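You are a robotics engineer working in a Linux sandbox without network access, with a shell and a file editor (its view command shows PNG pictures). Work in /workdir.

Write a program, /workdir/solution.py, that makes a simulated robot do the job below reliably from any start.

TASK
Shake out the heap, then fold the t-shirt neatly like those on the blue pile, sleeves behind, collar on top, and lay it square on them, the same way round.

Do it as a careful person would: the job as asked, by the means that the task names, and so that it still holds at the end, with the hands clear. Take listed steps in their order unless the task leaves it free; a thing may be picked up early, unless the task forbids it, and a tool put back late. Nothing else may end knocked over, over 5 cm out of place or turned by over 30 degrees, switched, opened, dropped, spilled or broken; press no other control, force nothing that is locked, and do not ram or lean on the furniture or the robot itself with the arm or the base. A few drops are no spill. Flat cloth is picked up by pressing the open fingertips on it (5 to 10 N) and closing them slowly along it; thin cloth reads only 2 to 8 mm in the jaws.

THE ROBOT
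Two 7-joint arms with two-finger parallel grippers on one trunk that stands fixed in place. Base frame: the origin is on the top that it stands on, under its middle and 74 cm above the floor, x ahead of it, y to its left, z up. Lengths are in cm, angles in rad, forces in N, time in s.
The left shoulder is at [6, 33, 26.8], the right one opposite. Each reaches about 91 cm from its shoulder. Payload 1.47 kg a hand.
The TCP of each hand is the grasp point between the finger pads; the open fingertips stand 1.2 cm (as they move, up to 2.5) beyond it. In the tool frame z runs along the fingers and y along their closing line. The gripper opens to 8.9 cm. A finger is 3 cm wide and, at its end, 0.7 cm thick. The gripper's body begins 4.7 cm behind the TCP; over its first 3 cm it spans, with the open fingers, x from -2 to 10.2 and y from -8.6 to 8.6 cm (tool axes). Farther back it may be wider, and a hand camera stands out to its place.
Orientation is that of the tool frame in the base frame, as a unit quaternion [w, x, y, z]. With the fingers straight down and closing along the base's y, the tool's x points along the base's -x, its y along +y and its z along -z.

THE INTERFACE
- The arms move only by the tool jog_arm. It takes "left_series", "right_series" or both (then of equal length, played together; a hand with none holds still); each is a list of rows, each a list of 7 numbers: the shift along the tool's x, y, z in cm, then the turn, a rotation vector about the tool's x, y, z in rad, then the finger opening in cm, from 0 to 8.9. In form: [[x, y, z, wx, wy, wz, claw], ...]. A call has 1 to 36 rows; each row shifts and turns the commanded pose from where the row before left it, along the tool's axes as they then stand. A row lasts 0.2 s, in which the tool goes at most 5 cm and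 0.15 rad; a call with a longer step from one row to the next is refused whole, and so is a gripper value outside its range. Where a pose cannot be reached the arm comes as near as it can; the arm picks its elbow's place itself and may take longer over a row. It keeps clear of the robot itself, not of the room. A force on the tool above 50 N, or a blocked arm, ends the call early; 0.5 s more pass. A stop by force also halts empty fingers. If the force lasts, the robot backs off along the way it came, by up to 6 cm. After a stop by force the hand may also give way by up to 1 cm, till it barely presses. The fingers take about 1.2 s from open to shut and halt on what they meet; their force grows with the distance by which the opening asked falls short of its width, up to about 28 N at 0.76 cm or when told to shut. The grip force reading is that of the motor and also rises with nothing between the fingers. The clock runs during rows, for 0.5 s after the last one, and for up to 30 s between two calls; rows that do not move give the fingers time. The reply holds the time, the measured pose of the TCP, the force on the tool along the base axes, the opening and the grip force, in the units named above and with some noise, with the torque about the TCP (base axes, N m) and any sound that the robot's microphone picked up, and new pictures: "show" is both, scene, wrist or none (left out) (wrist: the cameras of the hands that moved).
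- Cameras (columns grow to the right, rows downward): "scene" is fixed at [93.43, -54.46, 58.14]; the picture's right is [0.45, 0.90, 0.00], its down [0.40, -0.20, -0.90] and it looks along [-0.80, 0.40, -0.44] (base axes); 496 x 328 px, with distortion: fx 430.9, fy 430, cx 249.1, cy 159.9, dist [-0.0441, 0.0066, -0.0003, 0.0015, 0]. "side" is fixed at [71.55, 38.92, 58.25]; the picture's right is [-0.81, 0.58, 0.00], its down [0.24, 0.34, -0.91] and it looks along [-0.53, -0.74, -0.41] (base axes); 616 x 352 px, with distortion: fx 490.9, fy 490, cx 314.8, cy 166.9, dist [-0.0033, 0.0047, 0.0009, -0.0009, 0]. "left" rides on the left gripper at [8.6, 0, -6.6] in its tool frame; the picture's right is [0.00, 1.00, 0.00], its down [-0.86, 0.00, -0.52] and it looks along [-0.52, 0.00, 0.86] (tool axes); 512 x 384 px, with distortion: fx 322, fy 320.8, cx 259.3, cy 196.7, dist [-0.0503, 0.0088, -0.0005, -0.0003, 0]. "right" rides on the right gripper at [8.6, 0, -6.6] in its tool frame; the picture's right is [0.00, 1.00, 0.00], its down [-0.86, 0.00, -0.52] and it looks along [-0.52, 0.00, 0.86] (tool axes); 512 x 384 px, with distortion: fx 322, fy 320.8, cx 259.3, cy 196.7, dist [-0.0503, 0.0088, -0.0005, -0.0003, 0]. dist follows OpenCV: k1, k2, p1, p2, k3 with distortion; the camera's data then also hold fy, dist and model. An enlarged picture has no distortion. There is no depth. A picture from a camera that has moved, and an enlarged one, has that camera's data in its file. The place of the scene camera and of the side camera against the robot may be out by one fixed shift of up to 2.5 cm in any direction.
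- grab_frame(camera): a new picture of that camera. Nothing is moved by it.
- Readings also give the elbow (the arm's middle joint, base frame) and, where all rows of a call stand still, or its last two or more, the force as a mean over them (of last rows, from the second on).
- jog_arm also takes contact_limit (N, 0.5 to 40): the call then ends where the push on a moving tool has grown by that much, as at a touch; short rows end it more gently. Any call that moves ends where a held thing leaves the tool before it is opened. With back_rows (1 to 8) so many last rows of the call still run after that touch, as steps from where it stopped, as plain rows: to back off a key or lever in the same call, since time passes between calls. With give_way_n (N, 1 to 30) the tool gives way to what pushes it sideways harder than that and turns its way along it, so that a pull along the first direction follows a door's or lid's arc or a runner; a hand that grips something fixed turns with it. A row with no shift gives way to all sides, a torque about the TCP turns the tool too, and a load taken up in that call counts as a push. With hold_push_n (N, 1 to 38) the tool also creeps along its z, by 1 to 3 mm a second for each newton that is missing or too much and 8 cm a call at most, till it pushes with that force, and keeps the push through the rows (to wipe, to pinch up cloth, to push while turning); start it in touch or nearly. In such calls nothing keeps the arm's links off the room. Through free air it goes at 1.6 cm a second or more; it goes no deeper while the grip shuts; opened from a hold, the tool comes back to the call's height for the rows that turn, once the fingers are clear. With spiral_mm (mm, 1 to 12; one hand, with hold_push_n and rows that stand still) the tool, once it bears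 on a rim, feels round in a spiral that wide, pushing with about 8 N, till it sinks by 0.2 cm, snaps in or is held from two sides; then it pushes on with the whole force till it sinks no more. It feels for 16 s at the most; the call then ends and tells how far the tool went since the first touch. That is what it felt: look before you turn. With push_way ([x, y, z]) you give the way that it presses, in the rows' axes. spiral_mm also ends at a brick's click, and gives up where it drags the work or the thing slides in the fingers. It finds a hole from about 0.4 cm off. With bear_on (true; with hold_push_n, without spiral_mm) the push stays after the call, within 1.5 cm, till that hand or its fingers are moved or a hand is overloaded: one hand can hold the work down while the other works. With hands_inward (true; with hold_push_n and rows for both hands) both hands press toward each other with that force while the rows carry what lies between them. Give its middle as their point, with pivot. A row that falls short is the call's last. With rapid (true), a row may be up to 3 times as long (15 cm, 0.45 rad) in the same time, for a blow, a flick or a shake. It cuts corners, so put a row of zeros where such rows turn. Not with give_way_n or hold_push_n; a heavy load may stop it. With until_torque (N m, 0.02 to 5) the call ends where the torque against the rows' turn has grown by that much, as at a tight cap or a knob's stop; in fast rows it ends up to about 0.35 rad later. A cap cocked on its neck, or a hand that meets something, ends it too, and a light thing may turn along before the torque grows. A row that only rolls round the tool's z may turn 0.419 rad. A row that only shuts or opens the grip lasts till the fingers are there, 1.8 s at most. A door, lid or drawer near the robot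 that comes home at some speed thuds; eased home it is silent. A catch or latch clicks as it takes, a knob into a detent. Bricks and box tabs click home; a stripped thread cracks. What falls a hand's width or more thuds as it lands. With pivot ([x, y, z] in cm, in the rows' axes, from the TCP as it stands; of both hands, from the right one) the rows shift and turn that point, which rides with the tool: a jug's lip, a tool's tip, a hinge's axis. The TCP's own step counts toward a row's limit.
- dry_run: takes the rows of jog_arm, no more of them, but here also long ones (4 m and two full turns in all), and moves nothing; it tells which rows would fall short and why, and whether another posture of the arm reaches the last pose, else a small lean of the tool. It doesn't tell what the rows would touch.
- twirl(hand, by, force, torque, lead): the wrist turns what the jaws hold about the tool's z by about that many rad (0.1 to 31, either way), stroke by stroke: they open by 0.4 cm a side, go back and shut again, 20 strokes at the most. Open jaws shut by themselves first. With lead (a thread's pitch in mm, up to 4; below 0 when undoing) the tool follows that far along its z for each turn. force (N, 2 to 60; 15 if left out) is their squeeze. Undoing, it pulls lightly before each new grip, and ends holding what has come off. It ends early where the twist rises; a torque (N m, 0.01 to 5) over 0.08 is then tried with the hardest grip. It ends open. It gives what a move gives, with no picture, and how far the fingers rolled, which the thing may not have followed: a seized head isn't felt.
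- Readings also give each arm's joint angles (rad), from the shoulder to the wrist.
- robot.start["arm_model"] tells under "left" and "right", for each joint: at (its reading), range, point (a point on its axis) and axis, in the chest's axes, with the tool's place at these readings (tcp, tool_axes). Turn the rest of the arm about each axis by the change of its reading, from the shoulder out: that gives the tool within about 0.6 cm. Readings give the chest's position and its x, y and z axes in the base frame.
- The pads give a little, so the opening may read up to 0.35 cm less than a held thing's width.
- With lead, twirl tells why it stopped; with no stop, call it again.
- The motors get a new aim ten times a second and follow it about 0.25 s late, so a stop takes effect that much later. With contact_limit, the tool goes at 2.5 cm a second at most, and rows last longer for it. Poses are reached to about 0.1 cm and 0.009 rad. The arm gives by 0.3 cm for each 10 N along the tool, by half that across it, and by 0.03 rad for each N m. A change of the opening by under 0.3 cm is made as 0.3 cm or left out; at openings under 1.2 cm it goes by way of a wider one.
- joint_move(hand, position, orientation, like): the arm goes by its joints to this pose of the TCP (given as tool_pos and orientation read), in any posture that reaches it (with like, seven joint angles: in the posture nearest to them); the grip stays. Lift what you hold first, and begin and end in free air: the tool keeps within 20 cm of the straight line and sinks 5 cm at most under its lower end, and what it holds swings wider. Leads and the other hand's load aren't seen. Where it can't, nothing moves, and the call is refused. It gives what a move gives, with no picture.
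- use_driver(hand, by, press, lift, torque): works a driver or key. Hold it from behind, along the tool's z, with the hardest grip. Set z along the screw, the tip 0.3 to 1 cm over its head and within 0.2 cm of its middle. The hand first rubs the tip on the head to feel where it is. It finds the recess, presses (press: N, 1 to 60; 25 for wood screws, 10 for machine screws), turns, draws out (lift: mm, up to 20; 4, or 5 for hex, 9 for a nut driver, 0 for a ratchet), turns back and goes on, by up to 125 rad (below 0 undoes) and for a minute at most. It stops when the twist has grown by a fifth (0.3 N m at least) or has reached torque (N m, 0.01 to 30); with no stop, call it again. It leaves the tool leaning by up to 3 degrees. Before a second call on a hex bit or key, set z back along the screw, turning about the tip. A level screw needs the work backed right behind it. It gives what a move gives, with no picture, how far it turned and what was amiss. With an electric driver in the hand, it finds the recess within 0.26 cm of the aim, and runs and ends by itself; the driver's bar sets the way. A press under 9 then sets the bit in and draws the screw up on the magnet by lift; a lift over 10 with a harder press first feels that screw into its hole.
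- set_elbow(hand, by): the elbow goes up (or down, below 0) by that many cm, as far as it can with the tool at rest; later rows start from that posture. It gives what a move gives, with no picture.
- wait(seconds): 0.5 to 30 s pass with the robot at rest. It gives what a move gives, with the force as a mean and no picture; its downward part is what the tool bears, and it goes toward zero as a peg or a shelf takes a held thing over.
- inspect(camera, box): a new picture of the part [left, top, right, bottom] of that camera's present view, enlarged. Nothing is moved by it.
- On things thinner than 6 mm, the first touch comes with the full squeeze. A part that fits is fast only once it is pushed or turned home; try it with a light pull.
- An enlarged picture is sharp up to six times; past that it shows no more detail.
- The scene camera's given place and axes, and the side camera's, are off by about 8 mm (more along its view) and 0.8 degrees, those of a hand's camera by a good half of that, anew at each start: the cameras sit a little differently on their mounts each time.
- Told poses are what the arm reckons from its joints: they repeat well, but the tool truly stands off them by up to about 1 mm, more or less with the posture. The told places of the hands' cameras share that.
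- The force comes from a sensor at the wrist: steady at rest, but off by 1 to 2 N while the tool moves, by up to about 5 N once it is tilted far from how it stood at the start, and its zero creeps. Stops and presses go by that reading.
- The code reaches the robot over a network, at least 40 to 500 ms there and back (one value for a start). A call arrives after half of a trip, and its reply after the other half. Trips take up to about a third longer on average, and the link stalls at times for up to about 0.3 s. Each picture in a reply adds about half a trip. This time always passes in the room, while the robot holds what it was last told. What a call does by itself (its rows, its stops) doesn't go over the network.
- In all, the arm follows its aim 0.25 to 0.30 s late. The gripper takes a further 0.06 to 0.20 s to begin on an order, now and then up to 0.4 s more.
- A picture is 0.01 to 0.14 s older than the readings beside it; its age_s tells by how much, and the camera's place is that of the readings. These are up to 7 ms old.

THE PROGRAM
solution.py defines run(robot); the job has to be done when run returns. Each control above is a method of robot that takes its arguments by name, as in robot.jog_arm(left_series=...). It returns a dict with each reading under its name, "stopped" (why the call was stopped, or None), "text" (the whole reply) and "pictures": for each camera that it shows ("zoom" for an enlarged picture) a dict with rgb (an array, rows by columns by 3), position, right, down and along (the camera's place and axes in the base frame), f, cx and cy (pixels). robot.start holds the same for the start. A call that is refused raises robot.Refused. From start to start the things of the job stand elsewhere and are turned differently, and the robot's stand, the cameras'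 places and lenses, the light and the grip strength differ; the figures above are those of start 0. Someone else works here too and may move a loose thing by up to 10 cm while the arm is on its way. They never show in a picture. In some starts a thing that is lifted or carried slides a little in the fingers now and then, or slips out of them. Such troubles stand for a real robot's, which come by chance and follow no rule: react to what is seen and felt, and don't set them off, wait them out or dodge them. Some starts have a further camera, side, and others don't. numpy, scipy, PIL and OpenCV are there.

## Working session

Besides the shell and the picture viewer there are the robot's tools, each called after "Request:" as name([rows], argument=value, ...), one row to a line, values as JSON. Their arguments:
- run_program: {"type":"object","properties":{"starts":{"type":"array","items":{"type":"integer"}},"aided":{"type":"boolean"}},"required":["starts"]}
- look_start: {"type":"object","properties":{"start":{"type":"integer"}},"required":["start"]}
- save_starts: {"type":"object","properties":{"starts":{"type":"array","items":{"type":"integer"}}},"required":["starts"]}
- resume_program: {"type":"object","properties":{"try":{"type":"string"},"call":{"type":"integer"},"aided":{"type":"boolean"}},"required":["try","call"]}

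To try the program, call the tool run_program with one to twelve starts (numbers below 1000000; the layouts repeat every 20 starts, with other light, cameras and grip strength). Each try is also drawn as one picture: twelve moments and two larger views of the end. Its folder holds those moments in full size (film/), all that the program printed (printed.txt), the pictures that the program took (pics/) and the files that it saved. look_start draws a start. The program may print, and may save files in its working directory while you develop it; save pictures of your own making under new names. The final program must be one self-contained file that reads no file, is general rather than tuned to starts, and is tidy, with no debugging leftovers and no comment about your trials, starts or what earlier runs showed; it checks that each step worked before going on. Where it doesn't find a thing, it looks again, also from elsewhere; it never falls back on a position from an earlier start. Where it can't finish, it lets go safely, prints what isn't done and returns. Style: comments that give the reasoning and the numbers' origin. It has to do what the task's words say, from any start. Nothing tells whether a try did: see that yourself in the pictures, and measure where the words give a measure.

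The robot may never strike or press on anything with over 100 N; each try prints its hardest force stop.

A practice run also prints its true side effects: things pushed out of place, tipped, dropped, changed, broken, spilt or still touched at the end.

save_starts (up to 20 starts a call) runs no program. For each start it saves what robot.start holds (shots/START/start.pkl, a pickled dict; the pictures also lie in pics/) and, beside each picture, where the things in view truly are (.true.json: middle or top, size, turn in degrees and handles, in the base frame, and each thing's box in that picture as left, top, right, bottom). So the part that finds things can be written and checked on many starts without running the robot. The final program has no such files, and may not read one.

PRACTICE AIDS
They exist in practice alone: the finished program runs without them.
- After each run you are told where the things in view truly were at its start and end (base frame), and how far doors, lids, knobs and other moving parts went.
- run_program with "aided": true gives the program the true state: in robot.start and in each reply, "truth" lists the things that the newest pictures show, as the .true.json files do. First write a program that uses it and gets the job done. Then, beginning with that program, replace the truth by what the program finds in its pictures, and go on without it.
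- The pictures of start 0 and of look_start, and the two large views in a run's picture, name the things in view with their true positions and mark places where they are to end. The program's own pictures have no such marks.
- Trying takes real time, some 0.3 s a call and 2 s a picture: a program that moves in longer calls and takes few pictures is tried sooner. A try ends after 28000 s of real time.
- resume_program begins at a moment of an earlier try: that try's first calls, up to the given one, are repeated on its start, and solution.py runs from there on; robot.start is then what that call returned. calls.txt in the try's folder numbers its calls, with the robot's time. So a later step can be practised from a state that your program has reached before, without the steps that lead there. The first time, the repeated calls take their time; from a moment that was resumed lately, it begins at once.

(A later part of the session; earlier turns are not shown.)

```bash
cd /workdir/dev; wc -l m/*.py; cat m/1_move.py
```

```text
  233 m/1_move.py
  109 m/2_see.py
  198 m/3_plan.py
  416 m/4_job.py
  956 total
import numpy as np
import cv2
from scipy import ndimage
from scipy.spatial.transform import Rotation, Slerp

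HANDS = ("left", "right")
SIDE = {"left": 1, "right": -1}
OTHER = {"left": "right", "right": "left"}
SHOULDER = {"left": np.array([6.0, 33.0, 26.8]), "right": np.array([6.0, -33.0, 26.8])}
UP = np.array([0.0, 0.0, 1.0])
OPEN = 8.9
CAM_AT = np.array([8.6, 0.0, -6.6])
CAM_TILT = np.arctan2(0.52, 0.86)


class Trouble(Exception):
    """A step did not work; the job goes back to an earlier one."""


def say(*words):
    print(*words)


def unit(v):
    v = np.asarray(v, float)
    return v / (np.linalg.norm(v) + 1e-12)


def heading(a):
    return np.stack([np.cos(a), np.sin(a)], -1)


def angle(v):
    return float(np.arctan2(v[1], v[0]))


def wrap(a, period=2 * np.pi):
    return (a + period / 2) % period - period / 2


def lift3(xy, z):
    xy = np.asarray(xy, float)[..., :2]
    return np.concatenate([xy, np.broadcast_to(np.asarray(z, float)[..., None], xy.shape[:-1] + (1,))], -1)


def distance(h, p):
    return np.linalg.norm(np.asarray(p, float)[..., :2] - SHOULDER[h][:2], axis=-1)


def outward(h, p):
    return angle(np.asarray(p, float)[:2] - SHOULDER[h][:2])


def leaning(lean):
    return Rotation.from_rotvec([lean[1], -lean[0], 0.0]).as_matrix()


def hand_frame(yaw, lean):
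    """Fingers down with the camera on the side yaw, then raised toward the level vector lean by its length."""
    c, s = np.cos(yaw), np.sin(yaw)
    return leaning(lean) @ np.array([[c, s, 0], [s, -c, 0], [0, 0, -1.0]])


def yaw_and_lean(R):
    lean = unit(R[:2, 2]) * np.arccos(np.clip(-R[2, 2], -1, 1))
    return angle(leaning(lean).T @ R[:, 0]), lean


def reaching(h, p, lean, way=None):
    """The lean, with as much more (outward, or along way) as brings the wrist within the arm's length."""
    out = heading(outward(h, p))
    way = out if way is None else unit(out + 2 * (out @ way) * way)
    leans = lean + np.arange(0, 2.4, 0.01)[:, None] * way
    turns = Rotation.from_rotvec(np.c_[leans[:, 1], -leans[:, 0], np.zeros(len(leans))])
    far = np.linalg.norm(p + turns.apply(24.7 * UP - 7.6 * lift3(out, 0.0)) - SHOULDER[h], axis=1)
    return leans[np.argmax(far <= max(61.0, far.min()))]


def tucked(h, p):
    """A lamp leans over the left shoulder. Near it, fingers that point back keep the wrist out and the elbow in front."""
    lean = np.clip((46 - distance(h, p)) / 24, 0, 0.7) * np.clip((p[2] - 12) / 20, 0, 1) * (h == "left")
    return -lean * heading(outward(h, p))


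def easy_yaw(h, p, yaw, period=np.pi):
    """Of the turns that close the same way, the one nearest the middle of the wrist's range."""
    return outward(h, p) + wrap(yaw - outward(h, p), period)


def tip_reach(opening):
    return 1.2 + np.sqrt(5.5 ** 2 - (3.55 - (OPEN - opening) / 2) ** 2) - 4.2


def to(p=None, yaw=None, lean=None, claw=None, way=None):
    return dict(p=None if p is None else np.asarray(p, float), yaw=yaw, claw=claw, way=way,
                lean=None if lean is None else np.asarray(lean, float))


def eye_at(eye, yaw, back=0.0):
    lean = (CAM_TILT - back) * heading(yaw)
    return to(np.asarray(eye, float) - hand_frame(yaw, lean) @ CAM_AT, yaw, lean, OPEN)


def path(h, start, aim, shares):
    """The poses at these shares of the straight way from start to aim. With no lean asked, the hand leans as its reach needs."""
    p0, R0, claw, yaw0 = start
    lean0 = yaw_and_lean(R0)[1]
    p1, yaw1, lean1, claw = (old if aim[key] is None else aim[key] for key, old in
                             (("p", p0), ("yaw", yaw0), ("lean", lean0), ("claw", claw)))
    free = aim["p"] is not None and aim["lean"] is None
    p, yaw = p0 + np.outer(shares, p1 - p0), yaw0 + shares * (yaw1 - yaw0)
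    leans = lean0 + (np.outer(shares * (2 - shares), tucked(h, p1) - lean0) if free else np.outer(shares, lean1 - lean0))
    if free or np.linalg.norm(p1 - p0) > 0.01:
        leans = [lean0] + [reaching(h, at, lean, aim["way"]) for at, lean in zip(p[1:], leans[1:])]
    return p, Rotation.from_matrix([hand_frame(*pose) for pose in zip(yaw, leans)]), claw, yaw


class Arms:
    def __init__(self, robot):
        self.robot = robot
        self.last = robot.start
        self.claw = {h: 0.0 if self.last[h + "_opening"] < 2.0 else min(OPEN, self.last[h + "_opening"]) for h in HANDS}
        self.yaw = {h: easy_yaw(h, self.pos(h), yaw_and_lean(self.rot(h))[0], 2 * np.pi) for h in HANDS}

    def pos(self, h):
        return np.array(self.last[h + "_tool_pos"], float)

    def rot(self, h):
        w, x, y, z = self.last[h + "_orientation"]
        return Rotation.from_quat([x, y, z, w]).as_matrix()

    def span(self):
        return float(np.linalg.norm(self.pos("left") - self.pos("right")))

    def holds(self, h):
        return self.claw[h] == 0.0 and self.last[h + "_opening"] > 0.1

    def tracks(self, legs):
        """Poses row by row through the legs. A leg maps hands to aims; "v" is its cm a row, "n" its least rows."""
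        hands = [h for h in HANDS if any(h in leg for leg in legs)]
        tracks = {h: [(self.pos(h), self.rot(h), self.claw[h], self.yaw[h] + wrap(yaw_and_lean(self.rot(h))[0] - self.yaw[h]))]
                  for h in hands}
        for leg in legs:
            steps = np.linspace(0, 1, 25)
            shares = (1 - np.cos(np.pi * steps)) / 2 if "calm" in leg else steps
            paths = {h: path(h, tracks[h][-1], leg.get(h, to()), shares) for h in hands}
            v = leg.get("v", 4.5)
            rows = np.full(len(steps) - 1, leg.get("n", 1) / (len(steps) - 1))
            for p, R, _, _ in paths.values():
                rows = np.maximum(rows, np.linalg.norm(np.diff(p, axis=0), axis=1).max() / v)
                rows = np.maximum(rows, (R[:-1].inv() * R[1:]).magnitude() / (0.4 if v > 5 else 0.125))
            rows = np.r_[0, np.cumsum(rows)]
            at = np.interp(np.linspace(0, rows[-1], int(np.ceil(rows[-1] - 1e-3)) + 1)[1:], rows, steps)
            for h, (p, R, claw, yaw) in paths.items():
                tracks[h] += zip(np.transpose([np.interp(at, steps, c) for c in p.T]), Slerp(steps, R)(at).as_matrix(),
                                 [claw] * len(at), np.interp(at, steps, yaw))
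        return {h: t[1:] for h, t in tracks.items()}

    def go(self, *legs, **how):
        """Plays the legs. True if a contact_limit ended them."""
        tracks = self.tracks(legs)
        held = [h for h in HANDS if self.holds(h)]
        most = 3 if how.get("rapid") else 1
        for i in range(0, len(next(iter(tracks.values()))), 36):
            series = {}
            for h, track in tracks.items():
                p, R, rows = self.pos(h), self.rot(h), []
                for p1, R1, self.claw[h], self.yaw[h] in track[i:i + 36]:
                    shift, turn = R.T @ (p1 - p), Rotation.from_matrix(R.T @ R1).as_rotvec()
                    shift = shift / max(1, np.linalg.norm(shift) / (4.98 * most))
                    turn = turn / max(1, np.linalg.norm(turn) / (0.149 * most))
                    rows.append([*shift, *turn, self.claw[h]])
                    p, R = p + R @ shift, R @ Rotation.from_rotvec(turn).as_matrix()
                series[h + "_series"] = np.round(rows, 4).tolist()
            self.call(self.robot.jog_arm, **series, **how)
            why = self.last["stopped"] or ""
            if why:
                for h in tracks:
                    self.yaw[h] = easy_yaw(h, self.pos(h), yaw_and_lean(self.rot(h))[0], 2 * np.pi)
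            if "left the tool" in why or any(self.claw[h] == 0.0 and not self.holds(h) for h in held):
                raise Trouble("the cloth slipped out of the fingers")
            if "as much as was asked" in why:
                return True
            if why:
                raise Trouble(why)
        for h, track in tracks.items():
            if "hold_push_n" not in how and np.linalg.norm(track[-1][0] - self.pos(h)) > 3.0:
                raise Trouble("the %s arm fell short of its aim" % h)
        return False

    def call(self, control, **arguments):
        try:
            self.last = control(**arguments)
        except self.robot.Refused as refusal:
            raise Trouble(str(refusal)) from None

    def glide(self, aims):
        self.go({**aims, "calm": True, "n": 13}, {"n": 2})

    def swing(self, h, aim):
        R = hand_frame(aim["yaw"], aim["lean"])
        out = outward(h, aim["p"] - 24.7 * R[:, 2])
        x, y, z, w = Rotation.from_matrix(R).as_quat()
        self.call(self.robot.joint_move, hand=h, position=aim["p"].tolist(), orientation=[float(w), float(x), float(y), float(z)],
                  like=[-SIDE[h] * out, 0.0, 0.0, 1.6, 0.0, 1.3, SIDE[h] * float(wrap(aim["yaw"] - out))])
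        self.yaw[h] = aim["yaw"]

    def untwist(self, h, most=1.0):
        if abs(self.last[h + "_joint angles"][2]) > most:
            say("untwist", h)
            try:
                self.swing(h, to(self.pos(h), self.yaw[h], yaw_and_lean(self.rot(h))[1]))
            except Trouble as trouble:
                say("The %s arm keeps its posture:" % h, trouble)

    def snap(self, h):
        return self.robot.grab_frame(camera=h)["pictures"][h]

    def stretch(self, most, force=2.7):
        d = unit(self.pos("left") - self.pos("right")) * (most - self.span()) / 2
        self.go({**{h: to(self.pos(h) + SIDE[h] * d) for h in HANDS}, "v": 0.5}, contact_limit=force)
        return self.span()

    def shake(self, hands):
        here = {h: (self.pos(h), yaw_and_lean(self.rot(h))[1]) for h in hands}
        legs = []
        for shift in (-12 * UP, 0.0, -12 * UP, 0.0):
            legs += [{**{h: to(p + shift, lean=lean) for h, (p, lean) in here.items()}, "v": 14}, {"n": 1}]
        self.go(*legs, rapid=True)

    def release(self, hands):
        self.go({h: to(claw=4.0) for h in hands},
                {**{h: to(self.pos(h) + max(4.0, min(12.0, 60 - self.pos(h)[2])) * UP) for h in hands}, "v": 3.5})
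```

```bash
cd /workdir/dev; cat m/4_job.py
```

```text
PINCH = 4.5
DEEP_PINCH = 7.0
HEM_INSET = 3.2
DEPTH = {"sleeve": 77.0, "hem": 68.0, "body": 62.0}
LOOKOUT = {"right": eye_at([44, -30, 66], 0.0), "left": eye_at([44, 12, 62], 1.2)}
ASIDE = {"right": eye_at([40, -52, 52], 0.3), "left": to([52, 22, 36], 0.0, claw=OPEN)}


class Job(Arms):
    def __init__(self, robot):
        super().__init__(robot)
        self.desk = None
        self.square = {}
        self.keeper = "left"
        self.grip = {}
        self.wish = None
        self.misses = 0

    def look(self, h, at, height, yaw=None, z=0.3, **other):
        if yaw is None:
            yaw = outward(h, at) if h == "right" else max(outward(h, at), 1.3 - 0.09 * max(0.0, distance(h, at) - 48))
        ahead = max(0.0, 36.0 - distance(h, at)) * (h == "right")
        self.go({h: eye_at(lift3(at + ahead * heading(yaw), height), yaw, np.arctan2(ahead, height)), **other})
        self.untwist(h)
        return TopView(self.snap(h), z)

    def overview(self):
        for h, aim in LOOKOUT.items():
            self.swing(h, aim)
        if min(self.claw.values()) < 8.5:
            self.go({h: to(claw=OPEN) for h in HANDS})
        return [TopView(self.snap(h), 1.5) for h in HANDS]

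    def survey(self):
        views = self.overview()
        table = table_top(views)
        found = []
        for mask in blobs((views[0].blue | views[1].blue) & grown(table, 8.0), 600):
            middle = GRID[mask].mean(0)
            long_way = np.linalg.eigh(np.cov(GRID[mask].T))[1][:, 1]
            for up in (long_way, -long_way):
                found.append(fit(mask, np.zeros_like(mask), PILE, Place(middle + 16 * up, angle(up)), 5.0, 0.5))
        if not found:
            raise Trouble("the pile is not in view")
        pile = min(found, key=lambda f: f[1])[0]
        self.view_yaw = outward("left", pile(0, 48)) + 1.4
        view = self.look("left", pile(0, 48), 52, self.view_yaw)
        self.go({"left": to(lift3(pile(0, 48), 12), claw=PINCH)})
        if not self.go({"left": to(lift3(pile(0, 48), 2)), "v": 0.5}, contact_limit=2.5):
            raise Trouble("the pile was not felt")
        top = self.pos("left")[2] - tip_reach(PINCH)
        self.go({"left": to(self.pos("left") + 9 * UP)})
        view = TopView(view.pic, top)
        pile, miss = min((fit(view.blue, ~view.seen, PILE, guess, 4.0, 0.15) for guess in
                          (pile, Place(pile(0, 32), pile.collar + np.pi))), key=lambda f: f[1])
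        say("pile", np.round(pile(0, 49), 1), round(np.degrees(pile.collar) - 90, 1), round(top, 2), round(miss, 2))
        self.desk = Desk(table, pile, top)
        return views

    def shirt_in(self, view):
        parts = blobs(opened(view.blue & ~self.desk.pile_in(view), 0.3), 15)
        return np.any(parts, 0) if parts else np.zeros_like(view.blue)

    def pinch(self, spots, part, wide=PINCH, heaped=1.4):
        """spots: hand -> (place, yaw). True if each of these hands then holds cloth."""
        reach = tip_reach(wide)
        above = self.desk.top + reach + heaped
        self.go({h: to(lift3(p, above + 9), yaw, claw=wide) for h, (p, yaw) in spots.items()},
                {**{h: to(lift3(p, above)) for h, (p, _) in spots.items()}, "v": 3})
        self.go({**{h: to(lift3(p, self.desk.floor(p) + reach + 0.6 + 0.16 * (wide - PINCH))) for h, (p, _) in spots.items()}, "v": 0.5}, contact_limit=6)
        self.go(*[{h: to(claw=o) for h in spots} for o in (6.1, 5.2, 4.4, 3.6, 2.8, 2.0, 1.3, 0.0) if o < wide - 0.5], hold_push_n=6)
        self.grip.update({h: part for h in spots})
        if all(map(self.holds, spots)):
            return True
        self.release(list(spots))
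        return False

    def level_spot(self, cloth, wish):
        good = GRID[(depth_in(cloth) > 1.2) & (self.desk.level > 3.5)]
        far = np.linalg.norm(good - wish, axis=1)
        if not len(good) or far.min() > 8:
            raise Trouble("no level place to pinch the cloth")
        return good[np.argmin(far)]

    def find_corner(self, h, near, out, within):
        for height in (46, 56):
            view = self.look(h, near, height, z=0.7)
            cloth = self.shirt_in(view)
            points = GRID[cloth & (np.linalg.norm(GRID - near, axis=-1) < within)]
            if len(points) < 100:
                continue
            tip = points[np.argmax(points @ out)]
            if np.linalg.norm(tip - near) < within - 1 and sample(depth_in(view.seen), tip) > 1.5:
                return tip, cloth
        return None, None

    def take_corner(self, h, part, near, out, within):
        for inset in (2.2, 3.2):
            tip, cloth = self.find_corner(h, near, out, within)
            if tip is None:
                return False
            way = tip_way(cloth, tip)
            spot = self.level_spot(cloth, tip - inset * way)
            if distance(OTHER[h], spot) < 24 or np.linalg.norm(spot - self.pos(OTHER[h])[:2]) < 16:
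                return False
            turn = np.clip(wrap(SIDE[h] * np.pi / 2 - angle(way)), -1.8, 1.8)
            self.square[h] = easy_yaw(h, spot, angle(way) + turn / 2) + turn / 2
            say("corner", h, np.round(near, 1), np.round(tip, 1), np.round(spot, 1))
            if self.pinch({h: (spot, self.square[h] - turn)}, part):
                return True
        raise Trouble("the fingers did not catch the cloth")

    def find_hem(self, q):
        view = self.look("right", q.beyond(0, 4), 50, wrap(q.collar, np.pi))
        rim = near_edge(self.shirt_in(view), q)
        hem = Place((rim[0] + rim[-1]) / 2, angle(rim[0] - rim[-1]) + np.pi / 2)
        length, bow = np.linalg.norm(rim[0] - rim[-1]), np.abs((rim - hem.neck) @ hem.up).max()
        say("edge", np.round(q.neck, 1), round(np.degrees(q.collar)), np.round(hem.neck, 1), round(np.degrees(hem.collar)) % 360, "%.1f %.1f" % (length, bow))
        if not 42 < length < 52 or bow > 4.5 or abs((hem.neck - q.neck) @ q.up) > 8:
            raise Trouble("the hem does not lie straight and as long as the t-shirt is wide")
        return hem, {h: self.edge_spot(h, rim[::s]) for h, s in SIDE.items()}

    def edge_spot(self, h, rim):
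        for i in range(int(2.5 * PX), int(12 * PX)):
            along = angle(rim[i + int(5 * PX)] - rim[i - int(1.5 * PX)])
            spot = rim[i] + HEM_INSET * heading(along + SIDE[h] * np.pi / 2)
            if sample(self.desk.free, spot) > 3.0 and distance(h, spot) > 19:
                return spot, along
        raise Trouble("no level place to pinch the edge")

    def take_from_table(self, views):
        cloth = blobs(np.any([self.shirt_in(v) for v in views], 0) & grown(self.desk.table, 4.0), 60)
        if not cloth:
            raise Trouble("the t-shirt is not in view")
        middle = GRID[cloth[0]].mean(0)
        h, tip = self.best_tip(cloth[0], (self.keeper, OTHER[self.keeper]))
        self.go({OTHER[h]: ASIDE[OTHER[h]]})
        view = self.look(h, 0.6 * tip + 0.4 * middle, 52, z=1.2)
        cloth = blobs(self.shirt_in(view) & grown(self.desk.table, 4.0), 60)
        if not cloth:
            raise Trouble("the t-shirt is not in view")
        _, tip = self.best_tip(cloth[0], [h], view)
        way = tip_way(cloth[0], tip)
        spot = self.level_spot(cloth[0], tip - 2.0 * way)
        say("heap tip", h, np.round(tip, 1), np.round(spot, 1))
        turn = np.clip(wrap(angle(way) - outward(h, spot)), -2.4, 2.4) * (distance(h, spot) < 72)
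        if not self.pinch({h: (spot, outward(h, spot) + turn)}, "sleeve"):
            raise Trouble("the fingers did not catch the cloth")
        self.keeper, self.wish, self.misses = h, None, 0
        self.go({h: to(lift3((spot + GRID[cloth[0]].mean(0)) / 2, 25))})

    def best_tip(self, cloth, hands, view=None):
        found = tips(cloth)
        for tip in found if self.wish is None else sorted(found[:8], key=lambda tip: np.linalg.norm(tip - self.wish)):
            spot = tip - 2.0 * tip_way(cloth, tip)
            if sample(self.desk.level, spot) > 1.5 and (view is None or sample(depth_in(view.seen), tip) > 1.5):
                for h in hands:
                    if self.desk.low(h, spot, 21, 78) < 4 and distance(OTHER[h], spot) > 19 and (h == "left" or spot[1] < 0):
                        return h, tip
        raise Trouble("no part of the t-shirt lies where it can be pinched")

    def hang(self, h, q):
        at, way = q.beyond(0, -2), -q.up
        yaw = outward(h, at) + wrap(angle(way) - outward(h, at)) / 2
        self.go({OTHER[h]: ASIDE[OTHER[h]], h: to(lift3(at, max(self.pos(h)[2], 55)), yaw, way=way)},
                {h: to(lift3(at, 88), way=way)})
        self.square[h] = -SIDE[h] * np.pi / 2
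        self.shake([h])

    def pair(self, q, hands, s, z):
        return {h: to(lift3(q.beyond(u, s), z), self.square[h] + wrap(q.collar - np.pi), way=q.up) for h, u in hands.items()}

    def hold_out(self):
        self.go({h: to(lift3(self.pos(h), 20)) for h in HANDS if self.pos(h)[2] < 20},
                self.pair(self.desk.for_holding(), {h: 18 * s for h, s in SIDE.items()}, 0, 68))
        span = self.stretch(86)
        say("span %.1f" % span)
        self.shake(HANDS)
        return span

    def take_lowest(self):
        h = self.keeper
        q = self.desk.for_tip(h)
        self.hang(h, q)
        for depth in DEPTH[self.grip[h]] - np.array([0, 15]):
            lay = [{h: to(lift3(q.beyond(SIDE[h] * u, s), depth - down), way=-q.up), "v": 3}
                   for u, s, down in ((0, -4, -5), (0, 14, 13), (17, 26, 34))]
            self.go({**lay[0], "calm": True, "n": 7}, *lay[1:])
            if self.take_corner(OTHER[h], "body" if self.grip[h] == "hem" else "hem", q.neck, q.up, 19):
                return
            self.go({OTHER[h]: ASIDE[OTHER[h]]})
        raise Trouble("the lowest corner is not in view")

    def lay_out(self, q, hands, ends, most, least, dropping):
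        steep = (most - least) / 3.5
        last = self.pair(q, ends, LAID - 2, max(least - 23, 18))
        last[dropping] = self.pair(q, ends, LAID, 11)[dropping]
        self.glide(self.pair(q, hands, -steep, most + 4))
        self.go({**self.pair(q, hands, -steep, most + 1), "v": 3}, {**self.pair(q, hands, 0, least + 1), "v": 3},
                {**self.pair(q, hands, 16, least - 14), "v": 3.5}, {**last, "v": 3.5})
        self.keeper = OTHER[dropping]
        self.release([dropping])

    def take_partner(self):
        span, keeper = self.hold_out(), self.keeper
        taker, s, part = OTHER[keeper], SIDE[keeper], self.grip[keeper]
        share, lean = (0.62, -s) if part == "sleeve" else (0.38, s)
        hands = {keeper: s * share * span, taker: s * (1 - (1 - share) * span)}
        ends = {keeper: hands[keeper], taker: 0}
        q = self.desk.for_corner(hands, ends, taker)
        self.lay_out(q, hands, ends, 52, 37, taker)
        if not self.take_corner(taker, part, q.beyond(3 * lean, 2), unit(q.beyond(0.3 * lean, -1) - q.neck), 24):
            raise Trouble("no corner came to lie apart")

    def take_hem(self, span):
        hands, ends = ({h: s * u for h, s in SIDE.items()} for u in ((span - 1) / 2, 17))
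        q = self.desk.for_hem(hands, ends)
        self.lay_out(q, hands, ends, 57, 55, "right")
        hem, spots = self.find_hem(q)
        self.go({"left": self.pair(q, ends, LAID, 11)["left"], "v": 3.5})
        self.release(["left"])
        self.wish = q.beyond(ends["left"], LAID)
        for again in (False, True):
            self.go({"left": dict(ASIDE["left"], yaw=-np.pi / 2)})
            self.untwist("left")
            if again:
                hem, spots = self.find_hem(q)
            if self.pinch(spots, "hem"):
                self.square, self.wish = {h: -s * np.pi / 2 for h, s in SIDE.items()}, None
                return np.mean(list(self.offsets(hem).values()))
        raise Trouble("the fingers did not catch the hem")

    def shake_out(self):
        """From one hand's hold to both hands at the hem's corners. Gives their places along it and the length they have taken up."""
        self.misses += 1
        if self.grip[self.keeper] == "body" or self.grip[self.keeper] == "sleeve" and self.misses > 2:
            self.take_lowest()
            self.release([self.keeper])
            self.keeper = OTHER[self.keeper]
        self.take_lowest()
        self.take_partner()
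        span, middle, taken = self.hold_out(), 0.0, 3.0
        if span > 58:
            middle, taken = self.take_hem(span), HEM_INSET + 1.3
            width = self.span()
            span = self.hold_out()
        else:
            width = 43.0
            if self.grip[self.keeper] == "hem":
                self.keeper = OTHER[self.keeper]
        if not -1.0 < span - width < 5.5:
            raise Trouble("the hands do not hold the two ends of the hem")
        return {h: middle + s * (span - 1.0) / 2 for h, s in SIDE.items()}, taken

    def offsets(self, q):
        return {h: (self.pos(h)[:2] - q.neck) @ (q.beyond(1, 0) - q.neck) for h in HANDS}

    def take_fold_line(self, hands, taken):
        q, length = self.desk.for_fold_line(), NECK - taken
        end = {h: dict(aim, p=lift3(aim["p"], self.desk.floor(aim["p"], 10.0) + 4.5))
               for h, aim in self.pair(q, hands, length, 0).items()}
        self.glide(self.pair(q, hands, 16, 70))
        self.go({**self.pair(q, hands, 20, 36), "v": 3}, {**self.pair(q, hands, 48, self.desk.top + 6), "v": 3}, {**end, "v": 2})
        spots = {}
        for h, s in SIDE.items():
            grip = self.pos(h) + tip_reach(0.0) * self.rot(h)[:, 2]
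            back = np.sqrt((FOLD - taken) ** 2 - (grip[2] - self.desk.floor(q.beyond(s * 19, NECK - FOLD))) ** 2)
            line = [q.beyond(s * u, (q.neck - grip[:2]) @ q.up - back) for u in np.arange(20.5, 14, -0.5)]
            line = [p for p in line if sample(self.desk.level, p) > 3.0]
            if not line:
                raise Trouble("no level place to pinch the fold line")
            spots[h] = (line[0], wrap(q.collar, np.pi) - s * np.pi / 2)
        say("fold line", np.round(q.neck, 1), round(np.degrees(q.collar)), [np.round(p, 1) for p, _ in spots.values()], [round(float(sample(self.desk.inside, q.beyond(s * 15, NECK)))) for s in (1, -1)])
        for h in sorted(HANDS, key=lambda h: -sample(self.desk.inside, self.pos(h))):
            back = self.pos(h) + lift3(3 * q.up, 0.0)
            self.go({h: to(back, claw=4.0), "n": 3}, {"n": 2}, {h: to(back + lift3(5 * q.up, 10.0), lean=0.6 * q.up), "v": 3}, {"n": 2})
            DEBUG(self, h)
            if not any(self.pinch({h: spots[h]}, "body") for _ in range(2)):
                raise Trouble("the fingers did not catch the fold line")
        return q

    def unsure(self, view):
        return self.desk.pile_in(view) | ~view.seen | grown(~view.seen, 1.0) | (self.desk.inside < 1.5)

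    def near_hand(self):
        return "right" if self.desk.pile.up[1] < 0.35 else "left"

    def cross_fold(self, lying):
        q = self.desk.for_cross_fold(self.near_hand())
        hands = self.offsets(lying)
        self.go({**self.pair(lying, hands, NECK - FOLD, 16), "v": 3}, self.pair(lying, hands, 22, 54))
        more = self.stretch(self.span() + 4, 1.5) - (hands["left"] - hands["right"]) - 0.6
        self.shake(HANDS)
        hands = {h: u + SIDE[h] * more / 2 for h, u in hands.items()}
        end = {h: dict(aim, p=lift3(aim["p"], self.desk.floor(aim["p"], 4.0) + 3.4))
               for h, aim in self.pair(q, hands, NECK - FOLD, 0).items()}
        self.glide(self.pair(q, hands, -3, 41))
        self.go({**self.pair(q, hands, -3, 36), "v": 2},
                {**self.pair(q, hands, 2, 31), "v": 2}, {**self.pair(q, hands, 28, self.desk.top + 4), "v": 3})
        self.go({**end, "v": 0.5}, contact_limit=6)
        self.release(HANDS)
        self.keeper, self.wish = "right", q(-34, 54)
        return q

    def check_pile(self, q):
        desk = self.desk
        view = self.look("left", desk.pile(0, 48), 52, self.view_yaw, desk.top, right=ASIDE["right"])
        shirt = grown(hull(q.of([(u, v) for u in (-37, 37) for v in (FOLD - 4, 68)])), 1.0)
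        pile, miss = fit(view.blue, shirt | grown(~view.seen, 1.0), PILE, desk.pile, 11.0)
        say("pile again", np.round(pile(0, 49), 1), round(np.degrees(pile.collar) - 90, 1), round(miss, 2))
        if np.linalg.norm(pile.of(PILE) - desk.pile.of(PILE), axis=1).max() > 2.0:
            self.desk = Desk(desk.table, pile, desk.top)

    def take_side(self, q):
        near = self.near_hand()
        self.check_pile(q)
        for _ in range(2):
            view = self.look("left", q(-4, 48), 52, self.view_yaw, 0.5)
            cloth = self.shirt_in(view)
            crease, half = straight_edge(cloth, Place(q(0, FOLD), q.collar - np.pi), 10.0)
            guess = Place(q.neck, crease.collar + np.pi) if half > 10 else q
            q, miss = fit(cloth, self.unsure(view), top_edge(FOLDED_TOP, 14.0), guess, 5.0, 0.05)
            fold = NECK - (crease.neck - q(-HALF, NECK)) @ crease.up
            say("crossed", np.round(q.neck, 1), round(np.degrees(q.collar), 1), round(np.degrees(crease.collar) + 180, 1), round(miss, 2), "fold %.1f" % fold, neckline(view, q))
            if miss > 0.6:
                raise Trouble("the shoulders do not lie flat")
            if neckline(view, q)[0] < 0.016:
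                self.keeper = "left"
                raise Trouble("the back lies on top")
            if abs(fold - FOLD) > 2.3:
                raise Trouble("the cross fold is %.1f cm off" % abs(fold - FOLD))
            grips = {near: 55.5, OTHER[near]: fold + 2.2}
            if self.pinch({h: (q(-HALF, v), easy_yaw(h, q(-HALF, v), q.collar - np.pi, 2 * np.pi)) for h, v in grips.items()}, "body", DEEP_PINCH):
                self.wish = None
                return q, grips
        raise Trouble("the fingers did not catch the cloth")

    def lay_on_pile(self, lying, grips):
        near, pile, top = self.near_hand(), self.desk.pile, self.desk.top

        def ridge(q, u, z, lean=(0.0, 0.0), v=4.5):
            aims = {h: to(lift3(q(u, grips[h] + (q is pile) * (33.0 - grips[OTHER[near]]) / 2 + (0.3 if h == near else -0.3)), z), wrap(q.collar - np.pi),
                          lean[i] * q.across, way=q.across) for i, h in enumerate(HANDS)}
            return {**aims, "v": v}
        under = near == "right"
        self.go(ridge(lying, -12, 12, v=2.5), ridge(lying, 0, 35, v=3.5), ridge(lying, 0, 57),
                ridge(pile, -7.3, top + 52, (0, 0.6 * under), 3.5), {"n": 6})
        say("carried")
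        self.go(ridge(pile, -7.3, top + 47.8, (0, 0.6 * under), 2), ridge(pile, 16.2, top + 28.1, (0.2, 1.2), 3),
                {"n": 2}, ridge(pile, -6.2, top + 6.3, (0.7, 0.7), 3), ridge(pile, -13.1, top + 2.8, (0.7, 0.7), 2))
        back = {h: self.pos(h) - 6 * self.rot(h)[:, 2] for h in HANDS}
        lean = {h: yaw_and_lean(self.rot(h))[1] for h in HANDS}
        self.go({h: to(claw=2.5) for h in HANDS}, {**{h: to(back[h], lean=lean[h]) for h in HANDS}, "v": 1.5},
                {h: to(back[h] + 14 * UP, lean=lean[h]) for h in HANDS})

    def check(self):
        desk, pile = self.desk, self.desk.pile

        def sticks_out(view, where):
            return max((desk.off_pile[part & where].max(initial=0.0) for part in blobs(opened(view.blue, 0.5), 30)
                        if desk.off_pile[part].min() < 3.0), default=0.0)
        self.go({"right": to([34, -30, 38], 0.0), "left": to(self.pos("left") + 12 * UP)}, {"right": ASIDE["right"]})
        view = self.look("left", pile(0, 48), 52, self.view_yaw, desk.top + 1.5)
        clear, off = neckline(view, pile)
        out = sticks_out(view, view.seen)
        say("final %.3f" % clear, off, "out %.1f" % out)
        if clear > 0.016 and np.abs(off).max() < 2.3 and out < 2.3:
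            beyond = pile(0, 21)
            h = min(HANDS, key=lambda h: distance(h, beyond))
            view = self.look(h, beyond, 38, outward(h, beyond), 0.0, **{OTHER[h]: ASIDE[OTHER[h]]})
            say("beyond %.1f" % sticks_out(view, (GRID - pile(0, 34)) @ pile.up < 0))
            if sticks_out(view, (GRID - pile(0, 32)) @ pile.up < 0) < 2.8:
                return
            self.go({"right": ASIDE["right"]})
        self.keeper, spot = "left", pile(9, 60)
        self.pinch({"left": (spot, outward("left", spot))}, "body", heaped=6.0)
        raise Trouble("the t-shirt does not lie neatly on the pile")

    def settle(self):
        """Leaves one hand holding at most: the keeper, if it still does."""
        if not self.holds(self.keeper) and self.holds(OTHER[self.keeper]):
            self.keeper = OTHER[self.keeper]
        free = [h for h in HANDS if h != self.keeper or not self.holds(h)]
        low = [h for h in free if self.claw[h] == 0.0 or self.pos(h)[2] < 20]
        if low:
            self.release(low)
        self.go({h: ASIDE[h] for h in free})
        for h in free:
            self.untwist(h)

    def attempt(self, first):
        if not first:
            self.settle()
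        views = self.survey() if self.desk is None else None
        if not self.holds(self.keeper):
            self.take_from_table(views or self.overview())
        crossed = self.cross_fold(self.take_fold_line(*self.shake_out()))
        self.lay_on_pile(*self.take_side(crossed))
        self.check()

    def work(self):
        for number in range(ATTEMPTS):
            try:
                return self.attempt(number == 0)
            except Trouble as trouble:
                say("Starting again:", trouble)


ATTEMPTS = 6
DEBUG = lambda *a: None


def run(robot):
    Job(robot).work()
```

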